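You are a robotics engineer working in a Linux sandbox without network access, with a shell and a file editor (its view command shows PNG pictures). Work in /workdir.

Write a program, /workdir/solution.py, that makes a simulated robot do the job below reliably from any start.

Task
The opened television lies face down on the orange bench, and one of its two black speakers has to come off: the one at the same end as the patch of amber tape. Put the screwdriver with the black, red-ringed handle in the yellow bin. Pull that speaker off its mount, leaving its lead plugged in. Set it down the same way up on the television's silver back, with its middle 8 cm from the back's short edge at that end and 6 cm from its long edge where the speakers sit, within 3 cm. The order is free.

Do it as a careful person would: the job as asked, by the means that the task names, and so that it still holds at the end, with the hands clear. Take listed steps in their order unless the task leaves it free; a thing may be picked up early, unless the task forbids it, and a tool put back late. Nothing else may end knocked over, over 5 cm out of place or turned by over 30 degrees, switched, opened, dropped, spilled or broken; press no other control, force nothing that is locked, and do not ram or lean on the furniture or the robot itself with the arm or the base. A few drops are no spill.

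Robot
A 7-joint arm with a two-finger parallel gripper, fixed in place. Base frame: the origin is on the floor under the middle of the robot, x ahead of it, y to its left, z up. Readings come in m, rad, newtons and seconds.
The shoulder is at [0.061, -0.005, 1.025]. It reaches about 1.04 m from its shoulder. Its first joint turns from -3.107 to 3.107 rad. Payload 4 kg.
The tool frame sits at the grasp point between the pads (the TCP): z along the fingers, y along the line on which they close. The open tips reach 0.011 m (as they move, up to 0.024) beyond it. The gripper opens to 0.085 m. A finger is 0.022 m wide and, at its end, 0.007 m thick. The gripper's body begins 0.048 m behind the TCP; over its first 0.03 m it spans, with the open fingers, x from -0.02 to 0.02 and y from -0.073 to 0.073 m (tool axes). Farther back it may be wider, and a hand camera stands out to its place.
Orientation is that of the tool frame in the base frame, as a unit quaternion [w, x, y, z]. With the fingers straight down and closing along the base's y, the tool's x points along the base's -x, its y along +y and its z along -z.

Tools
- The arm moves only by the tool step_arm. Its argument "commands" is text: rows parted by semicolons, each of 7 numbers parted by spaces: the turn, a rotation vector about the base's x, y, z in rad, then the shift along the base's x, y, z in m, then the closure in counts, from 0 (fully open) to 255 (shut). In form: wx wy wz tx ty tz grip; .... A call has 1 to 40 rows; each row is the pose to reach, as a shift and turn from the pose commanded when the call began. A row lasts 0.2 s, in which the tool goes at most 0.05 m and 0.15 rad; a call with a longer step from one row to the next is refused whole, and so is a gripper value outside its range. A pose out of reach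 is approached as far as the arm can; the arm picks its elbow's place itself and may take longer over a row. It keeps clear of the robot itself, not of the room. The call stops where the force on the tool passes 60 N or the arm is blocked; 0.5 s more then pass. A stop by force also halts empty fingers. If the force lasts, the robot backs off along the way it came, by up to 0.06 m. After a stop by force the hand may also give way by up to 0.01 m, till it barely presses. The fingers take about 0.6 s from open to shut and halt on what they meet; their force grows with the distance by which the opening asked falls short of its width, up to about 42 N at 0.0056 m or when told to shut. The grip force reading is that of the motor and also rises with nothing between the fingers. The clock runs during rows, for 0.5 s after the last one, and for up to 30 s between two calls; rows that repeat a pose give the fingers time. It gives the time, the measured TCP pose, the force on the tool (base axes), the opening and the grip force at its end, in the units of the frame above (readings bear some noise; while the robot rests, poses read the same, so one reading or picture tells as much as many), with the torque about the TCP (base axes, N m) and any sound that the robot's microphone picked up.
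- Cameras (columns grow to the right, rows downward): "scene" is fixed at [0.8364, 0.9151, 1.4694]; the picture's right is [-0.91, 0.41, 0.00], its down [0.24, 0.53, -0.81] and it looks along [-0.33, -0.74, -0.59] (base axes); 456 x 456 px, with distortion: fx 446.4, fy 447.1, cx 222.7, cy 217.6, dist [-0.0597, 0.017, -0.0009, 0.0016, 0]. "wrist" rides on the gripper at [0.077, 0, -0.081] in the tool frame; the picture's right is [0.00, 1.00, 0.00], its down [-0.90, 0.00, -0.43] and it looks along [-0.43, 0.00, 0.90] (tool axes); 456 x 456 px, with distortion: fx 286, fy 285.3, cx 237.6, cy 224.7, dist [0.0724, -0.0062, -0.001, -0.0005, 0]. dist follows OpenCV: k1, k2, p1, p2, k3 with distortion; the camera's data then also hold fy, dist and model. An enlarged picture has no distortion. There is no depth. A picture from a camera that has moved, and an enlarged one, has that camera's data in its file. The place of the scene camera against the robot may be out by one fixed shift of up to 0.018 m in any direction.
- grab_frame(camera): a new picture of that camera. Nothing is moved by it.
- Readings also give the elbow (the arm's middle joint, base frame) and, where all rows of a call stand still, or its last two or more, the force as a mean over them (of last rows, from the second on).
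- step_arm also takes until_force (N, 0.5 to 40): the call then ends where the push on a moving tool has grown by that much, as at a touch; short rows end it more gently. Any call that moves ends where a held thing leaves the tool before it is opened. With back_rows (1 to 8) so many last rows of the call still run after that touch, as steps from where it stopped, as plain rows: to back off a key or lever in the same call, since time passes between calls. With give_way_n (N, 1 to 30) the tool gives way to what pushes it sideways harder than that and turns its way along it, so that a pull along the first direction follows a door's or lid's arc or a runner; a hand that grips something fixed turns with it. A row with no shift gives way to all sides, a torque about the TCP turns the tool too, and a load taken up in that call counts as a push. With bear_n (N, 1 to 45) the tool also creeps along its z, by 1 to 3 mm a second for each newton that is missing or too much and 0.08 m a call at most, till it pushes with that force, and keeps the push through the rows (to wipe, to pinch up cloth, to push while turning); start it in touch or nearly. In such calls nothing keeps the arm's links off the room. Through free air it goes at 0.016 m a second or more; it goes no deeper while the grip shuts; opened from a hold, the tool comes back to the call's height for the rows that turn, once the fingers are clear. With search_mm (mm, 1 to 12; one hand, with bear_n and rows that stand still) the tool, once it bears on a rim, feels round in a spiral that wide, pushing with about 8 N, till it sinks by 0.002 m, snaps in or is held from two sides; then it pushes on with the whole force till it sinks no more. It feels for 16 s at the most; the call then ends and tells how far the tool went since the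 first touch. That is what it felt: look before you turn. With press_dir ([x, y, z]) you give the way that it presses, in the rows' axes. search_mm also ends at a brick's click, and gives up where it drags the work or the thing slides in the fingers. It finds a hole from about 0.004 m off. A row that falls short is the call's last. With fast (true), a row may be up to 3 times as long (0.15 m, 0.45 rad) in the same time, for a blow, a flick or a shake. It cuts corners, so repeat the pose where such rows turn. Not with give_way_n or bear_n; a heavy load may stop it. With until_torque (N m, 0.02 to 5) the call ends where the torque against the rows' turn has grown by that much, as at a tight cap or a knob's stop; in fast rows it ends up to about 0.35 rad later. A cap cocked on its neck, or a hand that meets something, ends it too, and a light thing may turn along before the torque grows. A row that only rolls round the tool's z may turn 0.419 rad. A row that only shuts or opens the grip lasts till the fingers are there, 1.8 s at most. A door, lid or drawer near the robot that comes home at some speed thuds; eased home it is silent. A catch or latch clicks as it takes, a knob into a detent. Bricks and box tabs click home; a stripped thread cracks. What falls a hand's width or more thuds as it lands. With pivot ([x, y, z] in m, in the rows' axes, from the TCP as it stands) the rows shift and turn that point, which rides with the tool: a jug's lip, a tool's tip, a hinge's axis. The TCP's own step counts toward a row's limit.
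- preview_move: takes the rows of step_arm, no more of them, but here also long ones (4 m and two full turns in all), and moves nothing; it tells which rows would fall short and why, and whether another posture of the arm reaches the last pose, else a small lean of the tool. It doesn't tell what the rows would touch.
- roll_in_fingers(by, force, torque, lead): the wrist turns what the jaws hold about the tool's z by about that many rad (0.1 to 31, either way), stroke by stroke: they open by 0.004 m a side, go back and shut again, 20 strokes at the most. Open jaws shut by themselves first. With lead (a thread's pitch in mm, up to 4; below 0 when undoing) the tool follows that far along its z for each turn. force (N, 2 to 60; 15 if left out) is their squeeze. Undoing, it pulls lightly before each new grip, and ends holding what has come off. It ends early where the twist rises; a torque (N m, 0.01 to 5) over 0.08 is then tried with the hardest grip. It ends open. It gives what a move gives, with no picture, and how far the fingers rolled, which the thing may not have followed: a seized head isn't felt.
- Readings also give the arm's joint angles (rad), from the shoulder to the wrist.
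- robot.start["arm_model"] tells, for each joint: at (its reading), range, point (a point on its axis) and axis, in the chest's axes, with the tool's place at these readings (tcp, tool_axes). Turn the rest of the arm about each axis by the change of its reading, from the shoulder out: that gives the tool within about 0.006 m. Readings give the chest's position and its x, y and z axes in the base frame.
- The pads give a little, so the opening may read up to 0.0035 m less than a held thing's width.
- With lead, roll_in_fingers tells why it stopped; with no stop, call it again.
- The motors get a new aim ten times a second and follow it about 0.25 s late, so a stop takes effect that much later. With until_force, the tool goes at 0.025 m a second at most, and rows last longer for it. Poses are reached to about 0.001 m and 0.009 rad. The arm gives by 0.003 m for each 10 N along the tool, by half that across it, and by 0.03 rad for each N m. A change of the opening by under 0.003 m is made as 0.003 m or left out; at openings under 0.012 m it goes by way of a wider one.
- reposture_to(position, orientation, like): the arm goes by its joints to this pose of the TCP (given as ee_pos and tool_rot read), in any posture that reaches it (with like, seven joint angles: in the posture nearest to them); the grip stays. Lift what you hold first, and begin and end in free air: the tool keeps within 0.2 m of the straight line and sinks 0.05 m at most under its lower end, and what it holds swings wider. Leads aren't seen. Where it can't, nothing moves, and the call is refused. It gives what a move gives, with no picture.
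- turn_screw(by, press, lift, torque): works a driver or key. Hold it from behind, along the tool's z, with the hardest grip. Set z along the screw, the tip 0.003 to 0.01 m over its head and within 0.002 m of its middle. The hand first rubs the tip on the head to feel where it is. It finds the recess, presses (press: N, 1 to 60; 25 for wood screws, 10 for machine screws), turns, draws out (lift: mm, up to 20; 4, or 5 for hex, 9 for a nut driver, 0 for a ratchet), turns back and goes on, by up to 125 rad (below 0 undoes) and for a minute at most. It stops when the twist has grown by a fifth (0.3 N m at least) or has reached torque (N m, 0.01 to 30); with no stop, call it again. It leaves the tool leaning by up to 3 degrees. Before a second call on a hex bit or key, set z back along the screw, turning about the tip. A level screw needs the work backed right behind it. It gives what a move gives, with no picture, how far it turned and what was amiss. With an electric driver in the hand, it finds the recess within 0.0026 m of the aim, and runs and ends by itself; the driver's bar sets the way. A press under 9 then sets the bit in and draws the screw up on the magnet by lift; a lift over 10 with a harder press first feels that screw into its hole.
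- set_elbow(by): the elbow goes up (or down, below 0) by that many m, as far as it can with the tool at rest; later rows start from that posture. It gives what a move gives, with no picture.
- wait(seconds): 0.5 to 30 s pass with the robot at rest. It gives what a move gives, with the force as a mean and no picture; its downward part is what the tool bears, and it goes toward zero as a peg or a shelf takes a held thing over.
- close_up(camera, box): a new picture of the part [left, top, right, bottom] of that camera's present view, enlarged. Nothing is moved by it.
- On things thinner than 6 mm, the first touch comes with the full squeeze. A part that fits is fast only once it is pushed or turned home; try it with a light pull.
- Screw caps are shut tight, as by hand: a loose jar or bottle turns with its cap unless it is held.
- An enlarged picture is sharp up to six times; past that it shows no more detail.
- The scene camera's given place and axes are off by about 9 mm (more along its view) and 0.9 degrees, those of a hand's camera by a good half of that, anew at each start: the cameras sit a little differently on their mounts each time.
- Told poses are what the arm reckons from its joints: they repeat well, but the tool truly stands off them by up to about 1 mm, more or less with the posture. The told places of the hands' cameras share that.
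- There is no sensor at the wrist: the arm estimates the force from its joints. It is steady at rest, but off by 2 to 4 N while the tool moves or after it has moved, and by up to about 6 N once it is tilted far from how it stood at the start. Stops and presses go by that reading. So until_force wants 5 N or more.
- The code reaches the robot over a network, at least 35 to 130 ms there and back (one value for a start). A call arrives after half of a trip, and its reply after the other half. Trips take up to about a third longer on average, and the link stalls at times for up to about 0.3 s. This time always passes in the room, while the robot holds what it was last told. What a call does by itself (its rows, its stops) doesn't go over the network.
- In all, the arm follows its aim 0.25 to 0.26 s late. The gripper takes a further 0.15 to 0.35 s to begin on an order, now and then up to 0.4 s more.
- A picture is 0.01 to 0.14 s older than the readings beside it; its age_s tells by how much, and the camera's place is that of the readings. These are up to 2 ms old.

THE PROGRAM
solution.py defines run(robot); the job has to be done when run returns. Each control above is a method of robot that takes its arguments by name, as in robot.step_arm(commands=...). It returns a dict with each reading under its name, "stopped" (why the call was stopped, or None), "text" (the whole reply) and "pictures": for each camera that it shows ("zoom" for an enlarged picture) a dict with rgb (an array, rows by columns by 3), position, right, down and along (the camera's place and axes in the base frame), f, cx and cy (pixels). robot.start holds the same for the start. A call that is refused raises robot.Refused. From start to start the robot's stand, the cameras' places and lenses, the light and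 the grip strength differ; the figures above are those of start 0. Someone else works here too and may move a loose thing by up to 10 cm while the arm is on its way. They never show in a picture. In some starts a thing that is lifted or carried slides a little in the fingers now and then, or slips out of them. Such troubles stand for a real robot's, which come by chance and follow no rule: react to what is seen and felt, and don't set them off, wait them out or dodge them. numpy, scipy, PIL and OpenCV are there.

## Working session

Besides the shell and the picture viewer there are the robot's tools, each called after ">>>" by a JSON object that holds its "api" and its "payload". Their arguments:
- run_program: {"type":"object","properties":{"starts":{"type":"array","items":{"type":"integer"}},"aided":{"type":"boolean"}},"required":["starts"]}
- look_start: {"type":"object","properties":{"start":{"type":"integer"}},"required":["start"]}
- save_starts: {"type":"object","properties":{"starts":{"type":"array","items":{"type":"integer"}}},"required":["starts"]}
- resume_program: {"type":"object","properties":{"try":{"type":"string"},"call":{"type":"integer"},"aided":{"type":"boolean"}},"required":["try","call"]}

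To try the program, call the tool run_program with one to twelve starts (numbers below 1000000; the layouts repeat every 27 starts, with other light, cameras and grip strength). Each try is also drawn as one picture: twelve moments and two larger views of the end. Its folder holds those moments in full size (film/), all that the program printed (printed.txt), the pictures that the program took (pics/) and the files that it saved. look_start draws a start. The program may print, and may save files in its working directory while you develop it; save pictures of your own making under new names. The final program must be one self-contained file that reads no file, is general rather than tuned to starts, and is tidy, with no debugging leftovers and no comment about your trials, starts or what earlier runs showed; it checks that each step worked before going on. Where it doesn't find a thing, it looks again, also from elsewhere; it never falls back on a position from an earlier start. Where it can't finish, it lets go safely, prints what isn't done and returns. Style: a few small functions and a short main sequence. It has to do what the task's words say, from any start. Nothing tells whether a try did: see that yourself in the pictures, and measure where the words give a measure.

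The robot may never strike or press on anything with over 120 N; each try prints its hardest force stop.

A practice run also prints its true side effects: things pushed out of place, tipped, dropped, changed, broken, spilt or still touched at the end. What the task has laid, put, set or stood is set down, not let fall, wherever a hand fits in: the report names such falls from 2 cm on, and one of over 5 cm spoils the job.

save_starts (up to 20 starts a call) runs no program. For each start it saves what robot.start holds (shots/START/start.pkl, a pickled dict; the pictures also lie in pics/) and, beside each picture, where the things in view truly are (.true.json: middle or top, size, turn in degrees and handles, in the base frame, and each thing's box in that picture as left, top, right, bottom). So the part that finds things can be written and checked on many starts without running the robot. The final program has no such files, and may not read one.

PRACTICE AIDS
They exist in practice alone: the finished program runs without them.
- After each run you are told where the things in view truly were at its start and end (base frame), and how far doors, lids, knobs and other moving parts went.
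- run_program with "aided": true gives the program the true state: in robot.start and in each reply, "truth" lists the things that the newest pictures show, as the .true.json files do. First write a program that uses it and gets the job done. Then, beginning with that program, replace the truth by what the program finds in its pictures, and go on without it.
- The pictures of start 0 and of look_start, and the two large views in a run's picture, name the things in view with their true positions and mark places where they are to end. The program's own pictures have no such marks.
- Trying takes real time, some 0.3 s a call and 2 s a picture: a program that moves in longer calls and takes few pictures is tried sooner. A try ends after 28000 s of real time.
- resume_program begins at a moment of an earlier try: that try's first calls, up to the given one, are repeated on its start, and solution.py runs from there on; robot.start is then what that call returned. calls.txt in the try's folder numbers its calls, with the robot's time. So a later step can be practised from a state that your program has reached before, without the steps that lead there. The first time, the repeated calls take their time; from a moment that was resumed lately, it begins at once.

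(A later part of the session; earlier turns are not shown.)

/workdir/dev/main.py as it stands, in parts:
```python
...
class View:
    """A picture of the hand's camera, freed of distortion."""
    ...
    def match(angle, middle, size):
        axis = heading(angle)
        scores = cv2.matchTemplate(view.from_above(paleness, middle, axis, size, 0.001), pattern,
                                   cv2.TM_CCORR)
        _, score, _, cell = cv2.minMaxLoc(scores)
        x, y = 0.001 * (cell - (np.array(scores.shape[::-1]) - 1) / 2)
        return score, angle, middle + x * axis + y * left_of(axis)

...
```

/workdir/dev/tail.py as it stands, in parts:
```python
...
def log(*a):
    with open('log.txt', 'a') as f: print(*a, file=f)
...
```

>>> {"api": "run_program", "payload": {"starts": [11,13]}}

```text
start 11: the program ran to its end; ended at 101 s after 58 calls; force stops 0; side effects: none; picture: runs/011_start11/film.png
truly, at the start (base frame, m): black cross-head screwdriver middle [0.487, 0.186, 0.807], turned -150.0 degrees; salvage bin middle [0.52, -0.18, 0.817], turned 0.0 degrees; opened television middle [0.54, 0.403, 0.801], turned -85.0 degrees; right speaker middle [0.401, 0.257, 0.813], turned -85.0 degrees; tin lid middle [0.582, -0.047, 0.784], turned -90.0 degrees
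truly, at the end (base frame, m): black cross-head screwdriver middle [0.522, -0.181, 0.79], turned -90.0 degrees; salvage bin middle [0.52, -0.18, 0.817], turned 0.0 degrees; opened television middle [0.541, 0.403, 0.801], turned -84.0 degrees; right speaker middle [0.448, 0.19, 0.812], turned -85.0 degrees; right speaker lead middle [0.447, 0.323, 0.809]; main board middle [0.511, 0.353, 0.812], turned 170.0 degrees; amber tape middle [0.645, 0.229, 0.8], its own corners [[0.629, 0.255, 0.8], [0.631, 0.202, 0.8], [0.661, 0.203, 0.8], [0.659, 0.256, 0.8]], 100% lying open; tin lid middle [0.582, -0.047, 0.784], turned -90.0 degrees; tape on the bracket middle [0.401, 0.392, 0.801], its own corners [[0.388, 0.431, 0.801], [0.396, 0.351, 0.801], [0.414, 0.353, 0.801], [0.406, 0.432, 0.801]], 100% lying open; key and sensor board middle [0.369, 0.385, 0.795], turned -84.0 degrees; ribbon strand middle [0.613, 0.367, 0.802]; tape on the ribbon middle [0.621, 0.364, 0.801], its own corners [[0.641, 0.397, 0.799], [0.589, 0.343, 0.799], [0.6, 0.331, 0.799], [0.651, 0.386, 0.799]], 100% lying open; ribbon strand middle [0.614, 0.371, 0.802]; television bezel middle [0.533, 0.402, 0.789], turned -84.0 degrees; ribbon strand middle [0.615, 0.375, 0.803]; ribbon strand middle [0.616, 0.379, 0.802]
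Done: the screwdriver lies in the bin and the speaker stands on the back.

start 13: the program ran to its end; ended at 91 s after 46 calls; force stops 0; side effects: none; picture: runs/011_start13/film.png
truly, at the start (base frame, m): black cross-head screwdriver middle [0.487, 0.136, 0.807], turned -150.0 degrees; salvage bin middle [0.52, -0.23, 0.817], turned 0.0 degrees; opened television middle [0.54, 0.353, 0.801], turned -85.0 degrees; right speaker middle [0.401, 0.207, 0.813], turned -85.0 degrees; tin lid middle [0.582, -0.097, 0.784], turned -90.0 degrees
truly, at the end (base frame, m): black cross-head screwdriver middle [0.521, -0.23, 0.79], turned -90.0 degrees; salvage bin middle [0.52, -0.23, 0.817], turned 0.0 degrees; opened television middle [0.54, 0.353, 0.801], turned -84.0 degrees; right speaker middle [0.451, 0.142, 0.812], turned -84.0 degrees; right speaker lead middle [0.447, 0.274, 0.809]; main board middle [0.511, 0.303, 0.812], turned 169.0 degrees; amber tape middle [0.644, 0.179, 0.8], its own corners [[0.629, 0.205, 0.8], [0.63, 0.152, 0.8], [0.66, 0.153, 0.8], [0.659, 0.206, 0.8]], 100% lying open; tin lid middle [0.582, -0.097, 0.784], turned -90.0 degrees; tape on the bracket middle [0.401, 0.342, 0.801], its own corners [[0.388, 0.381, 0.801], [0.396, 0.301, 0.801], [0.414, 0.303, 0.801], [0.406, 0.383, 0.801]], 100% lying open; key and sensor board middle [0.369, 0.336, 0.795], turned -84.0 degrees; ribbon strand middle [0.612, 0.317, 0.802]; tape on the ribbon middle [0.621, 0.314, 0.801], its own corners [[0.641, 0.347, 0.799], [0.588, 0.293, 0.799], [0.6, 0.281, 0.799], [0.651, 0.336, 0.799]], 100% lying open; ribbon strand middle [0.614, 0.321, 0.802]; television bezel middle [0.533, 0.352, 0.789], turned -84.0 degrees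; ribbon strand middle [0.615, 0.325, 0.803]; ribbon strand middle [0.616, 0.329, 0.802]
Done: the screwdriver lies in the bin and the speaker stands on the back.
```

```bash
cd /workdir && sed -n 13,200p runs/011_start11/log.txt | cut -c1-150 | grep -v look; echo; grep -E "UF|find_sp" runs/011_start13/log.txt | cut -c1-110
```

```text
10 t=23.3 p=[0.5053, 0.1918, 0.9126] F=[-0.4, -1.2, -0.4] gap=0.0853 q7=-0.152  
   find_screwdriver (array([0.5017, 0.1938, 0.8069]), -149.7)
   lies_in False
12 t=25.2 p=[0.5053, 0.192, 0.9128] F=[-0.4, -1.2, -0.6] gap=0.0316 q7=-0.152  ['mean force: [-0.42, -1.24, -0.53]']
13 t=26.1 p=[0.5019, 0.1931, 0.9139] F=[-0.1, -0.2, -0.9] gap=0.0316 q7=-0.185  
14 t=27.5 p=[0.5012, 0.1947, 0.8615] F=[-1.2, 0.8, -0.7] gap=0.0316 q7=-0.22  
15 t=31.2 p=[0.5024, 0.1946, 0.8232] F=[-0.3, -0.6, 0.2] gap=0.0316 q7=-0.253 UF ["stopped in row 16: the force on the tool changed by as much as was 
16 t=32.1 p=[0.5017, 0.1942, 0.8256] F=[-0.5, -1.1, -0.3] gap=0.0316 q7=-0.25  
17 t=33.5 p=[0.5017, 0.1942, 0.8255] F=[-0.5, -1.2, -0.3] gap=0.014 q7=-0.25  ['mean force: [-0.53, -1.13, -0.23]']
   pick True
18 t=35.1 p=[0.5018, 0.1939, 0.9136] F=[0.1, -0.5, -0.4] gap=0.0 q7=-0.164  ['stopped in row 6: the held thing left the tool; the commanded pose is no
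19 t=36.7 p=[0.5019, 0.194, 0.9135] F=[0.1, -0.4, -0.4] gap=0.032 q7=-0.164  ['mean force: [0.04, -0.45, -0.42]']
20 t=37.6 p=[0.5022, 0.1939, 0.9132] F=[-2.1, -0.7, -0.4] gap=0.032 q7=-0.173  
   find_screwdriver (array([0.5184, 0.1681, 0.8072]), -161.8)
22 t=38.9 p=[0.5182, 0.1677, 0.913] F=[-1.6, 0.1, 0.1] gap=0.032 q7=-0.286  
   find_screwdriver (array([0.5181, 0.1681, 0.8071]), -161.4)
   lies_in False
24 t=39.9 p=[0.518, 0.168, 0.9126] F=[-1.7, -0.1, 0.1] gap=0.032 q7=-0.286  ['mean force: [-1.7, -0.01, 0.11]']
25 t=40.9 p=[0.518, 0.168, 0.9127] F=[-1.7, 0.0, 0.1] gap=0.032 q7=-0.286  
26 t=42.2 p=[0.518, 0.1681, 0.8622] F=[-1.4, -1.0, -1.3] gap=0.032 q7=-0.307  
27 t=46.0 p=[0.5183, 0.169, 0.8232] F=[-1.2, -0.5, 0.5] gap=0.032 q7=-0.332 UF ["stopped in row 16: the force on the tool changed by as much as was as
28 t=47.0 p=[0.5178, 0.1679, 0.8258] F=[0.7, -0.4, -1.4] gap=0.032 q7=-0.335  
29 t=48.3 p=[0.5178, 0.1679, 0.8256] F=[0.2, -0.6, -0.6] gap=0.014 q7=-0.342  ['mean force: [0.22, -0.58, -0.74]']
   pick True
30 t=50.0 p=[0.518, 0.1685, 0.913] F=[-1.3, 0.3, -1.1] gap=0.014 q7=-0.269  
31 t=53.0 p=[0.5221, -0.1813, 0.9439] F=[-0.3, -0.5, -1.9] gap=0.014 q7=1.553  
   find_bin (array([ 0.522 , -0.1797,  0.859 ]), 90.0)
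   find_screwdriver (array([ 0.5243, -0.1813,  0.9285]), -90.3)
34 t=54.1 p=[0.5222, -0.1642, 0.9134] F=[-1.0, -0.4, -1.2] gap=0.014 q7=1.487  
35 t=61.8 p=[0.5225, -0.1644, 0.8092] F=[-0.9, -1.3, -0.5] gap=0.014 q7=1.4 UF ["stopped in row 35: the force on the tool changed by as much as was as
36 t=63.1 p=[0.5226, -0.1644, 0.8092] F=[-0.6, -1.3, -1.1] gap=0.0316 q7=1.4  ['mean force: [-0.64, -1.27, -1.09]']
37 t=65.1 p=[0.522, -0.1643, 0.9124] F=[-1.6, 0.0, -1.1] gap=0.0316 q7=1.503  
38 t=66.0 p=[0.5226, -0.1805, 0.9443] F=[-1.3, -0.9, -1.8] gap=0.0316 q7=1.555  
   find_bin (array([ 0.522 , -0.1797,  0.859 ]), 89.9)
40 t=67.1 p=[0.5226, -0.1641, 0.913] F=[-0.4, -0.7, -0.7] gap=0.0316 q7=1.497  
   find_screwdriver (array([ 0.5244, -0.167 ,  0.7882]), -89.6)
   lies_in True
   on_back [0.40253406 0.25015502 0.802     ]
42 t=69.9 p=[0.4076, 0.1947, 0.9666] F=[-0.5, -0.7, -0.8] gap=0.0316 q7=0.799  
   find_speaker (array([0.4023, 0.2579, 0.827 ]), -84.5)
44 t=71.8 p=[0.4076, 0.1946, 0.9666] F=[-0.4, -0.6, -0.8] gap=0.0416 q7=0.799  ['mean force: [-0.48, -0.62, -0.82]']
45 t=73.2 p=[0.4021, 0.2581, 0.9134] F=[-0.5, -1.1, -1.1] gap=0.0416 q7=0.571  
46 t=74.5 p=[0.4024, 0.2582, 0.8656] F=[-0.5, -1.1, -0.2] gap=0.0416 q7=0.513  
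47 t=78.6 p=[0.4031, 0.2583, 0.8239] F=[-1.7, -0.5, 1.3] gap=0.0416 q7=0.464 UF ["stopped in row 17: the force on the tool changed by as much as was a
48 t=79.5 p=[0.403, 0.2581, 0.826] F=[-1.1, 0.3, -1.3] gap=0.0416 q7=0.471  
49 t=81.1 p=[0.402, 0.2581, 0.8259] F=[-2.5, -1.2, -0.9] gap=0.0224 q7=0.473  ['mean force: [-1.85, -0.56, -1.13]']
   pick True
50 t=83.6 p=[0.4022, 0.2579, 0.8419] F=[-1.4, -0.1, -2.2] gap=0.0224 q7=0.49 UF ['heard: pop']
51 t=86.6 p=[0.4032, 0.258, 0.8619] F=[-0.2, -0.2, -1.3] gap=0.0224 q7=0.52 UF 
   pull_off True
52 t=87.5 p=[0.4031, 0.2579, 0.8616] F=[-0.1, -0.3, -1.4] gap=0.0224 q7=0.52  
   on_back [0.4484178  0.19103442 0.802     ]
53 t=93.7 p=[0.4481, 0.1908, 0.8616] F=[0.8, -0.6, -1.5] gap=0.0224 q7=0.705 UF 
54 t=97.0 p=[0.4479, 0.1919, 0.8268] F=[-1.5, 0.6, 0.4] gap=0.0224 q7=0.661 UF ["stopped in row 14: the force on the tool changed by as much as was as
55 t=98.4 p=[0.4481, 0.1909, 0.8266] F=[-0.5, 0.3, 0.2] gap=0.0413 q7=0.663  ['mean force: [-0.72, 0.39, 0.18]']
56 t=100.1 p=[0.4477, 0.1913, 0.9135] F=[-0.7, -0.2, -1.4] gap=0.0413 q7=0.782  
57 t=101.3 p=[0.4527, 0.1359, 0.9669] F=[-0.8, -0.1, 0.3] gap=0.0413 q7=0.965  
   find_speaker (array([0.448 , 0.1917, 0.827 ]), -84.5)
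   on_back [0.44774621 0.19800213 0.802     ]

15 t=33.9 p=[0.5002, 0.1432, 0.8226] F=[0.4, -0.7, 0.5] gap=0.0317 q7=-0.155 UF ["stopped in row 16: the force
23 t=50.0 p=[0.5208, -0.2156, 0.8087] F=[0.8, 0.0, 0.8] gap=0.0135 q7=1.504 UF ["stopped in row 36: the force 
   find_speaker (array([0.4025, 0.2061, 0.827 ]), -86.0)
35 t=67.3 p=[0.4025, 0.2059, 0.8238] F=[1.5, -0.6, 3.4] gap=0.0419 q7=0.524 UF ["stopped in row 17: the force 
38 t=72.3 p=[0.4024, 0.2063, 0.8414] F=[0.3, -0.5, -1.4] gap=0.0228 q7=0.548 UF ['heard: pop']
39 t=75.4 p=[0.4023, 0.2069, 0.862] F=[0.4, 0.1, -1.6] gap=0.0228 q7=0.586 UF 
41 t=82.8 p=[0.4517, 0.1405, 0.8617] F=[-0.1, 0.2, -1.1] gap=0.0228 q7=0.787 UF 
42 t=86.5 p=[0.4513, 0.1406, 0.825] F=[-0.4, 0.4, 0.5] gap=0.0228 q7=0.747 UF ["stopped in row 15: the force o
   find_speaker (array([0.4513, 0.1406, 0.827 ]), -84.0)
```

```bash
cd /workdir && cat > dev/summ.py <<'E'
import sys,glob,re
for d in sorted(glob.glob(f'/workdir/runs/{sys.argv[1]}_start*'),key=lambda s:int(s.split('start')[-1])):
    L=open(d+'/log.txt').read().split('\n')
    ev=[]; n=0; touch=[]; seen=False
    for l in L:
        m=re.match(r'(\d+) ',l)
        if m: n=int(m.group(1))
        if 'left the tool' in l: ev.append(f'slip@{n}')
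        if 'thud' in l: ev.append(f'thud@{n}')
        if 'out of reach' in l: ev.append(f'reach@{n}')
        if 'blocked' in l or '60 N' in l: ev.append(f'block@{n}')
        if re.search(r'(pick|pull_off) False',l): ev.append(f'{l.split()[0]}F@{n}')
        if l.endswith('None') and n>9: ev.append(f'{l.split()[0][5:8]}None@{n}')
        if 'as was asked' in l: touch.append(re.search(r'p=\[.*?, .*?, (.*?)\]',l).group(1))
    back=next((l for l in L if 'find_back' in l),'')
    print(d.split('start')[-1],n,re.sub(r'array|[\s()]+|find_back','',back),' '.join(touch),'pop'*sum('pop' in l for l in L),' '.join(ev))
E
```

```text
(no output)
```

>>> {"api": "run_program", "payload": {"starts": [41,42,43,44,45,46,47,48,49,50,51,52]}}

```text
start 41: the program ran to its end; ended at 90 s after 48 calls; force stops 0; side effects: none; picture: runs/012_start41/film.png
truly, at the start (base frame, m): black cross-head screwdriver middle [0.537, 0.136, 0.807], turned -150.0 degrees; salvage bin middle [0.57, -0.23, 0.817], turned 0.0 degrees; opened television middle [0.59, 0.353, 0.801], turned -85.0 degrees; right speaker middle [0.451, 0.207, 0.813], turned -85.0 degrees; tin lid middle [0.632, -0.097, 0.784], turned -90.0 degrees
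truly, at the end (base frame, m): black cross-head screwdriver middle [0.571, -0.23, 0.79], turned -90.0 degrees; salvage bin middle [0.57, -0.23, 0.817], turned 0.0 degrees; opened television middle [0.59, 0.353, 0.801], turned -85.0 degrees; right speaker middle [0.504, 0.143, 0.812], turned -83.0 degrees; right speaker lead middle [0.497, 0.275, 0.809]; main board middle [0.56, 0.303, 0.812], turned 170.0 degrees; amber tape middle [0.694, 0.179, 0.8], its own corners [[0.678, 0.205, 0.8], [0.679, 0.152, 0.8], [0.709, 0.153, 0.8], [0.708, 0.206, 0.8]], 100% lying open; tin lid middle [0.632, -0.097, 0.784], turned -90.0 degrees; tape on the bracket middle [0.45, 0.342, 0.801], its own corners [[0.437, 0.381, 0.801], [0.445, 0.301, 0.801], [0.463, 0.303, 0.801], [0.455, 0.383, 0.801]], 100% lying open; key and sensor board middle [0.418, 0.336, 0.795], turned -85.0 degrees; ribbon strand middle [0.662, 0.317, 0.802]; tape on the ribbon middle [0.67, 0.314, 0.801], its own corners [[0.69, 0.347, 0.799], [0.638, 0.293, 0.799], [0.649, 0.281, 0.799], [0.701, 0.336, 0.799]], 100% lying open; ribbon strand middle [0.663, 0.321, 0.802]; television bezel middle [0.583, 0.352, 0.789], turned -85.0 degrees; ribbon strand middle [0.664, 0.325, 0.803]; ribbon strand middle [0.665, 0.329, 0.802]
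Done: the screwdriver lies in the bin and the speaker stands on the back.

start 42: the program ran to its end; ended at 88 s after 46 calls; force stops 0; side effects: none; picture: runs/012_start42/film.png
truly, at the start (base frame, m): black cross-head screwdriver middle [0.587, 0.136, 0.807], turned -150.0 degrees; salvage bin middle [0.62, -0.23, 0.817], turned 0.0 degrees; opened television middle [0.64, 0.353, 0.801], turned -85.0 degrees; right speaker middle [0.501, 0.207, 0.813], turned -85.0 degrees; key and sensor board middle [0.469, 0.336, 0.795], turned -85.0 degrees; tape on the bracket middle [0.5, 0.342, 0.801], its own corners [[0.488, 0.381, 0.801], [0.495, 0.301, 0.801], [0.513, 0.303, 0.801], [0.506, 0.383, 0.801]], 100% lying open; right speaker lead middle [0.527, 0.332, 0.803]; left speaker middle [0.477, 0.454, 0.813], turned -85.0 degrees; left speaker lead middle [0.514, 0.412, 0.806]; speaker lead plug middle [0.547, 0.385, 0.808], turned 170.0 degrees; key lead middle [0.538, 0.396, 0.802]; main board middle [0.611, 0.303, 0.812], turned 170.0 degrees; key lead plug middle [0.584, 0.388, 0.808], turned 169.0 degrees; backlight lead plug middle [0.605, 0.39, 0.808], turned 170.0 degrees; tape over the leads middle [0.595, 0.42, 0.8], its own corners [[0.56, 0.404, 0.799], [0.634, 0.42, 0.799], [0.631, 0.436, 0.799], [0.556, 0.42, 0.799]], 100% lying open; television bezel middle [0.633, 0.352, 0.789], turned -85.0 degrees
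truly, at the end (base frame, m): black cross-head screwdriver middle [0.619, -0.231, 0.79], turned -90.0 degrees; salvage bin middle [0.62, -0.23, 0.817], turned 0.0 degrees; opened television middle [0.64, 0.353, 0.801], turned -85.0 degrees; right speaker middle [0.547, 0.142, 0.812], turned -83.0 degrees; right speaker lead middle [0.545, 0.274, 0.809]; main board middle [0.61, 0.303, 0.812], turned 171.0 degrees; amber tape middle [0.743, 0.178, 0.8], its own corners [[0.727, 0.205, 0.8], [0.729, 0.152, 0.8], [0.759, 0.152, 0.8], [0.757, 0.205, 0.8]], 100% lying open; tin lid middle [0.682, -0.097, 0.784], turned -90.0 degrees; tape on the bracket middle [0.5, 0.342, 0.801], its own corners [[0.487, 0.381, 0.801], [0.495, 0.301, 0.801], [0.513, 0.303, 0.801], [0.505, 0.383, 0.801]], 100% lying open; key and sensor board middle [0.468, 0.336, 0.794], turned -85.0 degrees; ribbon strand middle [0.712, 0.317, 0.803]; tape on the ribbon middle [0.72, 0.314, 0.801], its own corners [[0.74, 0.347, 0.799], [0.687, 0.293, 0.799], [0.698, 0.281, 0.799], [0.751, 0.335, 0.8]], 100% lying open; ribbon strand middle [0.713, 0.321, 0.802]; television bezel middle [0.632, 0.352, 0.789], turned -85.0 degrees; ribbon strand middle [0.714, 0.325, 0.803]; ribbon strand middle [0.715, 0.329, 0.802]
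Done: the screwdriver lies in the bin and the speaker stands on the back.

start 43: the program ran to its end; ended at 93 s after 46 calls; force stops 0; side effects: none; picture: runs/012_start43/film.png
truly, at the start (base frame, m): black cross-head screwdriver middle [0.487, 0.186, 0.807], turned -150.0 degrees; salvage bin middle [0.52, -0.18, 0.817], turned 0.0 degrees; opened television middle [0.54, 0.403, 0.801], turned -85.0 degrees; right speaker middle [0.401, 0.257, 0.813], turned -85.0 degrees; tin lid middle [0.582, -0.047, 0.784], turned -90.0 degrees
truly, at the end (base frame, m): black cross-head screwdriver middle [0.52, -0.181, 0.79], turned -90.0 degrees; salvage bin middle [0.52, -0.18, 0.817], turned 0.0 degrees; opened television middle [0.54, 0.402, 0.801], turned -85.0 degrees; right speaker middle [0.447, 0.193, 0.812], turned -83.0 degrees; right speaker lead middle [0.445, 0.325, 0.809]; main board middle [0.51, 0.353, 0.812], turned 168.0 degrees; amber tape middle [0.643, 0.228, 0.8], its own corners [[0.627, 0.255, 0.799], [0.629, 0.201, 0.799], [0.659, 0.202, 0.8], [0.657, 0.255, 0.8]], 100% lying open; spare screw middle [0.589, -0.038, 0.786], turned -15.0 degrees; tin lid middle [0.582, -0.047, 0.784], turned -90.0 degrees; spare screw middle [0.595, -0.047, 0.786], turned 25.0 degrees; tape on the bracket middle [0.4, 0.392, 0.801], its own corners [[0.387, 0.431, 0.801], [0.395, 0.351, 0.801], [0.413, 0.353, 0.801], [0.405, 0.433, 0.801]], 100% lying open; key and sensor board middle [0.368, 0.386, 0.795], turned -85.0 degrees; ribbon strand middle [0.612, 0.367, 0.803]; tape on the ribbon middle [0.62, 0.364, 0.801], its own corners [[0.64, 0.397, 0.8], [0.588, 0.343, 0.799], [0.599, 0.331, 0.8], [0.651, 0.386, 0.8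]], 100% lying open; ribbon strand middle [0.613, 0.371, 0.802]; television bezel middle [0.532, 0.402, 0.789], turned -85.0 degrees
Done: the screwdriver lies in the bin and the speaker stands on the back.

start 44: the program ran to its end; ended at 91 s after 46 calls; force stops 0; side effects: none; picture: runs/012_start44/film.png
truly, at the start (base frame, m): black cross-head screwdriver middle [0.537, 0.186, 0.807], turned -150.0 degrees; salvage bin middle [0.57, -0.18, 0.817], turned 0.0 degrees; opened television middle [0.59, 0.403, 0.801], turned -85.0 degrees; right speaker middle [0.451, 0.257, 0.813], turned -85.0 degrees; tin lid middle [0.632, -0.047, 0.784], turned -90.0 degrees
truly, at the end (base frame, m): black cross-head screwdriver middle [0.57, -0.181, 0.79], turned -90.0 degrees; salvage bin middle [0.57, -0.18, 0.817], turned 0.0 degrees; opened television middle [0.59, 0.403, 0.801], turned -85.0 degrees; right speaker middle [0.501, 0.194, 0.812], turned -84.0 degrees; right speaker lead middle [0.497, 0.325, 0.809]; main board middle [0.56, 0.353, 0.812], turned 171.0 degrees; amber tape middle [0.694, 0.229, 0.8], its own corners [[0.678, 0.255, 0.8], [0.679, 0.202, 0.8], [0.709, 0.203, 0.8], [0.708, 0.256, 0.8]], 100% lying open; tin lid middle [0.632, -0.047, 0.784], turned -90.0 degrees; tape on the bracket middle [0.45, 0.392, 0.801], its own corners [[0.438, 0.431, 0.801], [0.445, 0.351, 0.801], [0.463, 0.353, 0.801], [0.456, 0.433, 0.801]], 100% lying open; key and sensor board middle [0.419, 0.386, 0.794], turned -85.0 degrees; ribbon strand middle [0.662, 0.367, 0.802]; tape on the ribbon middle [0.67, 0.364, 0.801], its own corners [[0.691, 0.397, 0.799], [0.638, 0.343, 0.799], [0.649, 0.331, 0.799], [0.701, 0.386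, 0.799]], 100% lying open; ribbon strand middle [0.663, 0.371, 0.802]; television bezel middle [0.583, 0.402, 0.789], turned -85.0 degrees; ribbon strand middle [0.664, 0.375, 0.803]; ribbon strand middle [0.665, 0.379, 0.802]
Done: the screwdriver lies in the bin and the speaker stands on the back.

start 45: the program ran to its end; ended at 85 s after 46 calls; force stops 0; side effects: none; picture: runs/012_start45/film.png
truly, at the start (base frame, m): black cross-head screwdriver middle [0.487, 0.136, 0.807], turned -150.0 degrees; salvage bin middle [0.52, -0.23, 0.817], turned 0.0 degrees; opened television middle [0.54, 0.353, 0.801], turned -85.0 degrees; right speaker middle [0.401, 0.207, 0.813], turned -85.0 degrees; right speaker lead middle [0.427, 0.332, 0.803]; tape on the bracket middle [0.4, 0.342, 0.801], its own corners [[0.388, 0.381, 0.801], [0.395, 0.301, 0.801], [0.413, 0.303, 0.801], [0.406, 0.383, 0.801]], 100% lying open; key and sensor board middle [0.369, 0.336, 0.795], turned -85.0 degrees; main board middle [0.511, 0.303, 0.812], turned 170.0 degrees; speaker lead plug middle [0.447, 0.385, 0.808], turned 170.0 degrees; left speaker lead middle [0.414, 0.412, 0.806]; key lead middle [0.438, 0.396, 0.802]; key lead plug middle [0.484, 0.388, 0.808], turned 169.0 degrees; left speaker middle [0.377, 0.454, 0.813], turned -85.0 degrees; backlight lead plug middle [0.505, 0.39, 0.808], turned 170.0 degrees; tape over the leads middle [0.495, 0.42, 0.8], its own corners [[0.46, 0.404, 0.799], [0.534, 0.42, 0.799], [0.531, 0.436, 0.799], [0.456, 0.42, 0.799]], 100% lying open; television bezel middle [0.533, 0.352, 0.789], turned -85.0 degrees
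truly, at the end (base frame, m): black cross-head screwdriver middle [0.52, -0.231, 0.79], turned -90.0 degrees; salvage bin middle [0.52, -0.23, 0.817], turned 0.0 degrees; opened television middle [0.539, 0.352, 0.801], turned -85.0 degrees; right speaker middle [0.45, 0.144, 0.812], turned -83.0 degrees; right speaker lead middle [0.446, 0.276, 0.809]; main board middle [0.51, 0.303, 0.812], turned 170.0 degrees; amber tape middle [0.643, 0.178, 0.8], its own corners [[0.627, 0.204, 0.799], [0.628, 0.151, 0.799], [0.658, 0.152, 0.8], [0.657, 0.205, 0.8]], 100% lying open; tin lid middle [0.582, -0.097, 0.784], turned -90.0 degrees; ribbon strand middle [0.611, 0.316, 0.802]; tape on the ribbon middle [0.619, 0.313, 0.801], its own corners [[0.64, 0.346, 0.799], [0.587, 0.292, 0.799], [0.598, 0.281, 0.799], [0.65, 0.335, 0.8]], 100% lying open; ribbon strand middle [0.613, 0.32, 0.802]; television bezel middle [0.532, 0.352, 0.789], turned -85.0 degrees; ribbon strand middle [0.614, 0.325, 0.803]; ribbon strand middle [0.615, 0.329, 0.802]; ribbon strand middle [0.616, 0.333, 0.802]; ribbon plug middle [0.664, 0.3, 0.803], turned -85.0 degrees
Done: the screwdriver lies in the bin and the speaker stands on the back.

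start 46: the program ran to its end; ended at 91 s after 46 calls; force stops 0; side effects: none; picture: runs/012_start46/film.png
truly, at the start (base frame, m): black cross-head screwdriver middle [0.537, 0.136, 0.807], turned -150.0 degrees; salvage bin middle [0.57, -0.23, 0.817], turned 0.0 degrees; opened television middle [0.59, 0.353, 0.801], turned -85.0 degrees; right speaker middle [0.451, 0.207, 0.813], turned -85.0 degrees; key and sensor board middle [0.419, 0.336, 0.795], turned -85.0 degrees; right speaker lead middle [0.477, 0.332, 0.803]; tape on the bracket middle [0.45, 0.342, 0.801], its own corners [[0.438, 0.381, 0.801], [0.445, 0.301, 0.801], [0.463, 0.303, 0.801], [0.456, 0.383, 0.801]], 100% lying open; main board middle [0.561, 0.303, 0.812], turned 170.0 degrees
truly, at the end (base frame, m): black cross-head screwdriver middle [0.57, -0.232, 0.79], turned -90.0 degrees; salvage bin middle [0.57, -0.23, 0.817], turned 0.0 degrees; opened television middle [0.59, 0.353, 0.801], turned -84.0 degrees; right speaker middle [0.503, 0.142, 0.812], turned -83.0 degrees; right speaker lead middle [0.497, 0.274, 0.808]; main board middle [0.561, 0.303, 0.812], turned 170.0 degrees; amber tape middle [0.694, 0.179, 0.8], its own corners [[0.678, 0.205, 0.799], [0.68, 0.152, 0.8], [0.71, 0.153, 0.8], [0.708, 0.206, 0.8]], 100% lying open; tin lid middle [0.632, -0.097, 0.784], turned -90.0 degrees; tape on the bracket middle [0.451, 0.342, 0.801], its own corners [[0.438, 0.381, 0.801], [0.446, 0.301, 0.801], [0.463, 0.303, 0.801], [0.456, 0.383, 0.801]], 100% lying open; ribbon strand middle [0.662, 0.317, 0.802]; tape on the ribbon middle [0.67, 0.314, 0.801], its own corners [[0.691, 0.347, 0.799], [0.638, 0.293, 0.799], [0.649, 0.281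, 0.799], [0.701, 0.336, 0.799]], 100% lying open; ribbon strand middle [0.663, 0.321, 0.802]; television bezel middle [0.583, 0.352, 0.789], turned -84.0 degrees; ribbon strand middle [0.665, 0.325, 0.803]; ribbon strand middle [0.666, 0.329, 0.802]; ribbon strand middle [0.667, 0.333, 0.802]
Done: the screwdriver lies in the bin and the speaker stands on the back.

start 47: the program ran to its end; ended at 87 s after 46 calls; force stops 0; side effects: none; picture: runs/012_start47/film.png
truly, at the start (base frame, m): black cross-head screwdriver middle [0.587, 0.136, 0.807], turned -150.0 degrees; salvage bin middle [0.62, -0.23, 0.817], turned 0.0 degrees; opened television middle [0.64, 0.353, 0.801], turned -85.0 degrees; right speaker middle [0.501, 0.207, 0.813], turned -85.0 degrees; key and sensor board middle [0.469, 0.336, 0.795], turned -85.0 degrees; tape on the bracket middle [0.5, 0.342, 0.801], its own corners [[0.488, 0.381, 0.801], [0.495, 0.301, 0.801], [0.513, 0.303, 0.801], [0.506, 0.383, 0.801]], 100% lying open; right speaker lead middle [0.527, 0.332, 0.803]; left speaker lead middle [0.514, 0.412, 0.806]; left speaker middle [0.477, 0.454, 0.813], turned -85.0 degrees; speaker lead plug middle [0.547, 0.385, 0.808], turned 170.0 degrees; key lead middle [0.538, 0.396, 0.802]; main board middle [0.611, 0.303, 0.812], turned 170.0 degrees; key lead plug middle [0.584, 0.388, 0.808], turned 169.0 degrees; backlight lead plug middle [0.605, 0.39, 0.808], turned 170.0 degrees
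truly, at the end (base frame, m): black cross-head screwdriver middle [0.62, -0.23, 0.79], turned -90.0 degrees; salvage bin middle [0.62, -0.23, 0.817], turned 0.0 degrees; opened television middle [0.639, 0.353, 0.801], turned -85.0 degrees; right speaker middle [0.554, 0.145, 0.812], turned -83.0 degrees; right speaker lead middle [0.547, 0.276, 0.808]; main board middle [0.61, 0.303, 0.812], turned 173.0 degrees; amber tape middle [0.743, 0.179, 0.8], its own corners [[0.727, 0.205, 0.799], [0.729, 0.152, 0.799], [0.759, 0.152, 0.8], [0.757, 0.205, 0.8]], 100% lying open; tin lid middle [0.682, -0.097, 0.784], turned -90.0 degrees; ribbon strand middle [0.711, 0.317, 0.803]; tape on the ribbon middle [0.719, 0.314, 0.801], its own corners [[0.74, 0.347, 0.799], [0.687, 0.293, 0.799], [0.698, 0.281, 0.799], [0.75, 0.335, 0.799]], 100% lying open; ribbon strand middle [0.713, 0.321, 0.802]; television bezel middle [0.632, 0.352, 0.789], turned -85.0 degrees; ribbon strand middle [0.714, 0.325, 0.803]; ribbon strand middle [0.715, 0.329, 0.802]; ribbon strand middle [0.716, 0.333, 0.802]; ribbon plug middle [0.764, 0.3, 0.803], turned -85.0 degrees
Done: the screwdriver lies in the bin and the speaker stands on the back.

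start 48: the program ran to its end; ended at 158 s after 112 calls; force stops 0; side effects: none; picture: runs/012_start48/film.png
truly, at the start (base frame, m): black cross-head screwdriver middle [0.487, 0.186, 0.807], turned -150.0 degrees; salvage bin middle [0.52, -0.18, 0.817], turned 0.0 degrees; opened television middle [0.54, 0.403, 0.801], turned -85.0 degrees; right speaker middle [0.401, 0.257, 0.813], turned -85.0 degrees; key and sensor board middle [0.369, 0.386, 0.795], turned -85.0 degrees; tape on the bracket middle [0.4, 0.392, 0.801], its own corners [[0.388, 0.431, 0.801], [0.395, 0.351, 0.801], [0.413, 0.353, 0.801], [0.406, 0.433, 0.801]], 100% lying open; right speaker lead middle [0.427, 0.382, 0.803]; speaker lead plug middle [0.447, 0.435, 0.808], turned 170.0 degrees; main board middle [0.511, 0.353, 0.812], turned 170.0 degrees; left speaker lead middle [0.414, 0.462, 0.806]; key lead middle [0.438, 0.446, 0.802]; left speaker middle [0.377, 0.504, 0.813], turned -85.0 degrees; key lead plug middle [0.484, 0.438, 0.808], turned 169.0 degrees; backlight lead plug middle [0.505, 0.44, 0.808], turned 170.0 degrees; tape over the leads middle [0.495, 0.47, 0.8], its own corners [[0.46, 0.454, 0.799], [0.534, 0.47, 0.799], [0.531, 0.486, 0.799], [0.456, 0.47, 0.799]], 100% lying open; television bezel middle [0.533, 0.402, 0.789], turned -85.0 degrees
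truly, at the end (base frame, m): black cross-head screwdriver middle [0.52, -0.178, 0.79], turned -90.0 degrees; salvage bin middle [0.52, -0.18, 0.817], turned 0.0 degrees; opened television middle [0.54, 0.403, 0.801], turned -85.0 degrees; right speaker middle [0.401, 0.257, 0.813], turned -85.0 degrees; long red screwdriver middle [0.794, -0.566, 0.789], turned 2.0 degrees; bare display panel middle [0.864, -0.206, 0.787], turned -83.0 degrees; pink foam sheet middle [0.926, -0.212, 0.79], its own corners [[0.659, 0.02, 0.781], [0.739, -0.513, 0.781], [1.111, -0.446, 0.898], [1.109, 0.089, 0.826]], 92% lying open; tin lid middle [0.582, -0.047, 0.784], turned -90.0 degrees; soldering iron cord middle [0.761, -0.691, 0.786]
Not done: the screwdriver into the bin and the speaker onto the back; the screwdriver was not found.

start 49: the program ran to its end; ended at 88 s after 48 calls; force stops 0; side effects: none; picture: runs/012_start49/film.png
truly, at the start (base frame, m): black cross-head screwdriver middle [0.537, 0.186, 0.807], turned -150.0 degrees; salvage bin middle [0.57, -0.18, 0.817], turned 0.0 degrees; opened television middle [0.59, 0.403, 0.801], turned -85.0 degrees; right speaker middle [0.451, 0.257, 0.813], turned -85.0 degrees; key and sensor board middle [0.419, 0.386, 0.795], turned -85.0 degrees; tape on the bracket middle [0.45, 0.392, 0.801], its own corners [[0.438, 0.431, 0.801], [0.445, 0.351, 0.801], [0.463, 0.353, 0.801], [0.455, 0.433, 0.801]], 100% lying open; right speaker lead middle [0.477, 0.382, 0.803]; left speaker lead middle [0.464, 0.462, 0.806]; left speaker middle [0.427, 0.504, 0.813], turned -85.0 degrees; speaker lead plug middle [0.496, 0.435, 0.808], turned 170.0 degrees; key lead middle [0.488, 0.446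, 0.802]; main board middle [0.561, 0.353, 0.812], turned 170.0 degrees; key lead plug middle [0.534, 0.439, 0.808], turned 169.0 degrees; backlight lead plug middle [0.555, 0.441, 0.808], turned 170.0 degrees; tape over the leads middle [0.545, 0.47, 0.8], its own corners [[0.51, 0.454, 0.799], [0.584, 0.47, 0.799], [0.581, 0.486, 0.799], [0.506, 0.47, 0.799]], 100% lying open; television bezel middle [0.583, 0.402, 0.789], turned -85.0 degrees
truly, at the end (base frame, m): black cross-head screwdriver middle [0.568, -0.179, 0.79], turned -90.0 degrees; salvage bin middle [0.57, -0.18, 0.817], turned 0.0 degrees; opened television middle [0.589, 0.402, 0.801], turned -85.0 degrees; right speaker middle [0.501, 0.195, 0.812], turned -84.0 degrees; right speaker lead middle [0.495, 0.326, 0.808]; main board middle [0.559, 0.353, 0.812], turned 172.0 degrees; amber tape middle [0.692, 0.228, 0.8], its own corners [[0.677, 0.254, 0.8], [0.678, 0.201, 0.8], [0.708, 0.202, 0.8], [0.707, 0.255, 0.8]], 100% lying open; tin lid middle [0.632, -0.047, 0.784], turned -90.0 degrees; tape on the bracket middle [0.449, 0.392, 0.801], its own corners [[0.437, 0.431, 0.801], [0.444, 0.351, 0.801], [0.462, 0.352, 0.801], [0.455, 0.432, 0.801]], 100% lying open; ribbon strand middle [0.661, 0.366, 0.803]; tape on the ribbon middle [0.669, 0.363, 0.801], its own corners [[0.69, 0.396, 0.8], [0.637, 0.342, 0.799], [0.648, 0.331, 0.799], [0.7, 0.385, 0.8]], 100% lying open; ribbon strand middle [0.662, 0.37, 0.802]; television bezel middle [0.582, 0.401, 0.789], turned -85.0 degrees; ribbon strand middle [0.663, 0.374, 0.803]; ribbon strand middle [0.664, 0.379, 0.802]; ribbon strand middle [0.665, 0.383, 0.802]
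Done: the screwdriver lies in the bin and the speaker stands on the back.

start 50: the program ran to its end; ended at 91 s after 46 calls; force stops 0; side effects: none; picture: runs/012_start50/film.png
truly, at the start (base frame, m): black cross-head screwdriver middle [0.487, 0.136, 0.807], turned -150.0 degrees; salvage bin middle [0.52, -0.23, 0.817], turned 0.0 degrees; opened television middle [0.54, 0.353, 0.801], turned -85.0 degrees; right speaker middle [0.401, 0.207, 0.813], turned -85.0 degrees; main board middle [0.511, 0.303, 0.812], turned 170.0 degrees; right speaker lead middle [0.427, 0.332, 0.803]; tape on the bracket middle [0.4, 0.342, 0.801], its own corners [[0.388, 0.381, 0.801], [0.395, 0.301, 0.801], [0.413, 0.303, 0.801], [0.406, 0.383, 0.801]], 100% lying open; key and sensor board middle [0.369, 0.336, 0.795], turned -85.0 degrees; amber tape middle [0.644, 0.179, 0.8], its own corners [[0.628, 0.205, 0.8], [0.63, 0.152, 0.8], [0.66, 0.153, 0.8], [0.658, 0.206, 0.8]], 100% lying open; speaker lead plug middle [0.447, 0.385, 0.808], turned 170.0 degrees; key lead plug middle [0.484, 0.388, 0.808], turned 169.0 degrees; backlight lead plug middle [0.505, 0.39, 0.808], turned 170.0 degrees; ribbon strand middle [0.612, 0.317, 0.802]; key lead middle [0.438, 0.396, 0.802]; ribbon strand middle [0.613, 0.321, 0.802]; television bezel middle [0.533, 0.352, 0.789], turned -85.0 degrees
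truly, at the end (base frame, m): black cross-head screwdriver middle [0.521, -0.23, 0.79], turned -90.0 degrees; salvage bin middle [0.52, -0.23, 0.817], turned 0.0 degrees; opened television middle [0.54, 0.353, 0.801], turned -85.0 degrees; right speaker middle [0.452, 0.143, 0.812], turned -83.0 degrees; right speaker lead middle [0.447, 0.275, 0.809]; main board middle [0.511, 0.303, 0.812], turned 169.0 degrees; amber tape middle [0.644, 0.179, 0.8], its own corners [[0.628, 0.205, 0.799], [0.63, 0.152, 0.799], [0.66, 0.153, 0.8], [0.658, 0.206, 0.8]], 100% lying open; spare screw middle [0.589, -0.088, 0.786], turned -15.0 degrees; tin lid middle [0.582, -0.097, 0.784], turned -90.0 degrees; spare screw middle [0.595, -0.097, 0.786], turned 25.0 degrees; tape on the bracket middle [0.401, 0.342, 0.801], its own corners [[0.388, 0.381, 0.801], [0.396, 0.301, 0.801], [0.413, 0.303, 0.801], [0.406, 0.383, 0.801]], 100% lying open; key and sensor board middle [0.369, 0.336, 0.795], turned -85.0 degrees; ribbon strand middle [0.612, 0.317, 0.802]; tape on the ribbon middle [0.62, 0.314, 0.801], its own corners [[0.641, 0.347, 0.799], [0.588, 0.293, 0.799], [0.599, 0.282, 0.799], [0.651, 0.336, 0.799]], 100% lying open; ribbon strand middle [0.614, 0.321, 0.802]; television bezel middle [0.533, 0.352, 0.789], turned -85.0 degrees
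Done: the screwdriver lies in the bin and the speaker stands on the back.

start 51: the program ran to its end; ended at 91 s after 46 calls; force stops 0; side effects: none; picture: runs/012_start51/film.png
truly, at the start (base frame, m): black cross-head screwdriver middle [0.537, 0.136, 0.807], turned -150.0 degrees; salvage bin middle [0.57, -0.23, 0.817], turned 0.0 degrees; opened television middle [0.59, 0.353, 0.801], turned -85.0 degrees; right speaker middle [0.451, 0.207, 0.813], turned -85.0 degrees; tin lid middle [0.632, -0.097, 0.784], turned -90.0 degrees
truly, at the end (base frame, m): black cross-head screwdriver middle [0.569, -0.232, 0.79], turned -90.0 degrees; salvage bin middle [0.57, -0.23, 0.817], turned 0.0 degrees; opened television middle [0.589, 0.352, 0.801], turned -85.0 degrees; right speaker middle [0.5, 0.143, 0.812], turned -84.0 degrees; right speaker lead middle [0.496, 0.275, 0.809]; main board middle [0.559, 0.303, 0.812], turned 169.0 degrees; amber tape middle [0.692, 0.178, 0.8], its own corners [[0.676, 0.204, 0.799], [0.678, 0.151, 0.8], [0.708, 0.152, 0.8], [0.706, 0.205, 0.8]], 100% lying open; tin lid middle [0.632, -0.097, 0.784], turned -90.0 degrees; tape on the bracket middle [0.449, 0.342, 0.801], its own corners [[0.437, 0.381, 0.801], [0.444, 0.301, 0.801], [0.462, 0.303, 0.801], [0.455, 0.383, 0.801]], 100% lying open; key and sensor board middle [0.417, 0.336, 0.795], turned -85.0 degrees; ribbon strand middle [0.661, 0.316, 0.803]; tape on the ribbon middle [0.669, 0.313, 0.801], its own corners [[0.689, 0.346, 0.799], [0.637, 0.292, 0.799], [0.648, 0.281, 0.799], [0.7, 0.335, 0.799]], 100% lying open; ribbon strand middle [0.662, 0.32, 0.802]; television bezel middle [0.582, 0.352, 0.789], turned -85.0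 degrees; ribbon strand middle [0.663, 0.324, 0.803]; ribbon strand middle [0.664, 0.328, 0.802]
Done: the screwdriver lies in the bin and the speaker stands on the back.

start 52: the program ran to its end; ended at 91 s after 46 calls; force stops 0; side effects: none; picture: runs/012_start52/film.png
truly, at the start (base frame, m): black cross-head screwdriver middle [0.587, 0.136, 0.807], turned -150.0 degrees; salvage bin middle [0.62, -0.23, 0.817], turned 0.0 degrees; opened television middle [0.64, 0.353, 0.801], turned -85.0 degrees; right speaker middle [0.501, 0.207, 0.813], turned -85.0 degrees
truly, at the end (base frame, m): black cross-head screwdriver middle [0.619, -0.231, 0.79], turned -90.0 degrees; salvage bin middle [0.62, -0.23, 0.817], turned 0.0 degrees; opened television middle [0.638, 0.352, 0.801], turned -85.0 degrees; right speaker middle [0.551, 0.143, 0.812], turned -84.0 degrees; right speaker lead middle [0.545, 0.275, 0.809]; main board middle [0.609, 0.303, 0.812], turned 171.0 degrees; amber tape middle [0.741, 0.178, 0.8], its own corners [[0.726, 0.204, 0.799], [0.727, 0.151, 0.799], [0.757, 0.152, 0.8], [0.756, 0.205, 0.8]], 100% lying open; tin lid middle [0.682, -0.097, 0.784], turned -90.0 degrees; tape on the bracket middle [0.499, 0.342, 0.801], its own corners [[0.486, 0.381, 0.801], [0.494, 0.301, 0.801], [0.512, 0.303, 0.801], [0.504, 0.383, 0.801]], 100% lying open; key and sensor board middle [0.467, 0.336, 0.794], turned -85.0 degrees; ribbon strand middle [0.71, 0.316, 0.802]; tape on the ribbon middle [0.718, 0.313, 0.801], its own corners [[0.739, 0.346, 0.799], [0.686, 0.292, 0.799], [0.697, 0.28, 0.799], [0.749, 0.335, 0.799]], 100% lying open; ribbon strand middle [0.711, 0.32, 0.802]; television bezel middle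 [0.631, 0.351, 0.789], turned -85.0 degrees; ribbon strand middle [0.713, 0.324, 0.803]; ribbon strand middle [0.714, 0.328, 0.802]
Done: the screwdriver lies in the bin and the speaker stands on the back.
```

```bash
cd /workdir && python3 dev/summ.py 012
```

```text
41 48 [0.5904,0.3507,0.798],-84.5 0.8217 0.8072 0.822 0.8233 pop scrNone@29
42 46 [0.6335,0.3496,0.808],-84.6 0.8222 0.8077 0.8226 0.8237 pop 
43 46 [0.5347,0.4019,0.804],-84.5 0.8225 0.8076 0.8228 0.8249 pop 
44 46 [0.5883,0.4031,0.798],-84.5 0.8226 0.8074 0.8227 0.8238 pop 
45 46 [0.5371,0.3503,0.802],-84.6 0.8221 0.8076 0.8226 0.8238 pop 
46 46 [0.5896,0.3499,0.802],-84.6 0.8223 0.8086 0.8229 0.824 pop 
47 46 [0.6403,0.3524,0.8],-84.4 0.8228 0.8083 0.823 0.8244 pop 
48 112 [0.5371,0.4019,0.804],-84.5 0.8224 0.808  scrNone@29 scrNone@31 scrNone@33 scrNone@35 scrNone@37 scrNone@39 scrNone@41 scrNone@43 scrNone@45 scrNone@47 scrNone@49 scrNone@51 scrNone@53 reach@54 scrNone@57 scrNone@59 scrNone@61 reach@62 scrNone@63 scrNone@65 reach@66 scrNone@67 reach@68 scrNone@69 reach@70 scrNone@71 reach@72 scrNone@73 reach@74 scrNone@75 scrNone@77 reach@78 scrNone@79 reach@80 scrNone@81 reach@82 scrNone@83 scrNone@85 reach@86 scrNone@87 reach@88 scrNone@89 scrNone@91 reach@92 scrNone@93 scrNone@95 reach@96 scrNone@97 reach@98 scrNone@99 reach@100 scrNone@101 scrNone@103 reach@104 scrNone@105 reach@106 scrNone@107 reach@108 scrNone@109 reach@110 scrNone@111
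49 48 [0.5879,0.4037,0.796],-84.5 0.8223 0.808 0.8227 0.825 pop scrNone@29
50 46 [0.5392,0.3502,0.802],-84.4 0.8223 0.808 0.8238 0.8244 pop 
51 46 [0.5876,0.3504,0.802],-84.5 0.8223 0.8105 0.8227 0.8246 pop 
52 46 [0.6379,0.3542,0.8],-84.4 0.8226 0.8083 0.8231 0.8242 pop 
```

```bash
cd /workdir && cat > dev/pic.py <<'E'
import json,glob,numpy as np
from PIL import Image
def pics(run):
    return sorted(glob.glob(f'/workdir/runs/{run}/pics/*wrist.png'))
def load(f):
    j=json.load(open(f[:-4]+'.json')); j=dict(j); j['rgb']=np.array(Image.open(f).convert('RGB'))
    for k in ('position','right','down','along'): j[k]=np.array(j[k])
    return j
E
python3 - <<'E'
import sys; sys.path.insert(0,'dev')
import pic
from main import *
print(open(pic.pics('012_start48')[9][:-4]+'.json').read()[:400])
ims=[];ms=[]
for r,i in (('012_start48',9),('012_start48',10),('012_start41',9),('012_start49',9)):
    v=View(pic.load(pic.pics(r)[i]),np.zeros(7))
    red, green, blue = cv2.split(v.smooth)
    redness = (red + blue - 2 * green - np.abs(green - blue)) / (red + 0.24)
    m=(redness > 0.2) & ((v.hue < 9) | (v.hue > 335))
    c=(slice(80,280),slice(140,340))
    ims.append(cv2.resize(v.rgb[c],None,fx=2,fy=2,interpolation=cv2.INTER_NEAREST))
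    o=np.dstack([m*255,np.clip(redness*600,0,255),np.clip(redness*600,0,255)*~m]).astype(np.uint8)
    ms.append(cv2.resize(o[c],None,fx=2,fy=2,interpolation=cv2.INTER_NEAREST))
cv2.imwrite('dev/m0.png',np.vstack([np.hstack(ims),np.hstack(ms)])[...,::-1])
E
```

```text
{"position": [0.5202, -0.0847, 0.9959], "right": [1.0, 0.0008, -0.0026], "down": [0.0017, -0.904, 0.4274], "along": [-0.002, -0.4274, -0.904], "f": 286.0, "cx": 237.6, "cy": 224.7, "fy": 285.3, "dist": [0.0724, -0.0062, -0.001, -0.0005, 0], "model": "radial", "age_s": 0.09}
```

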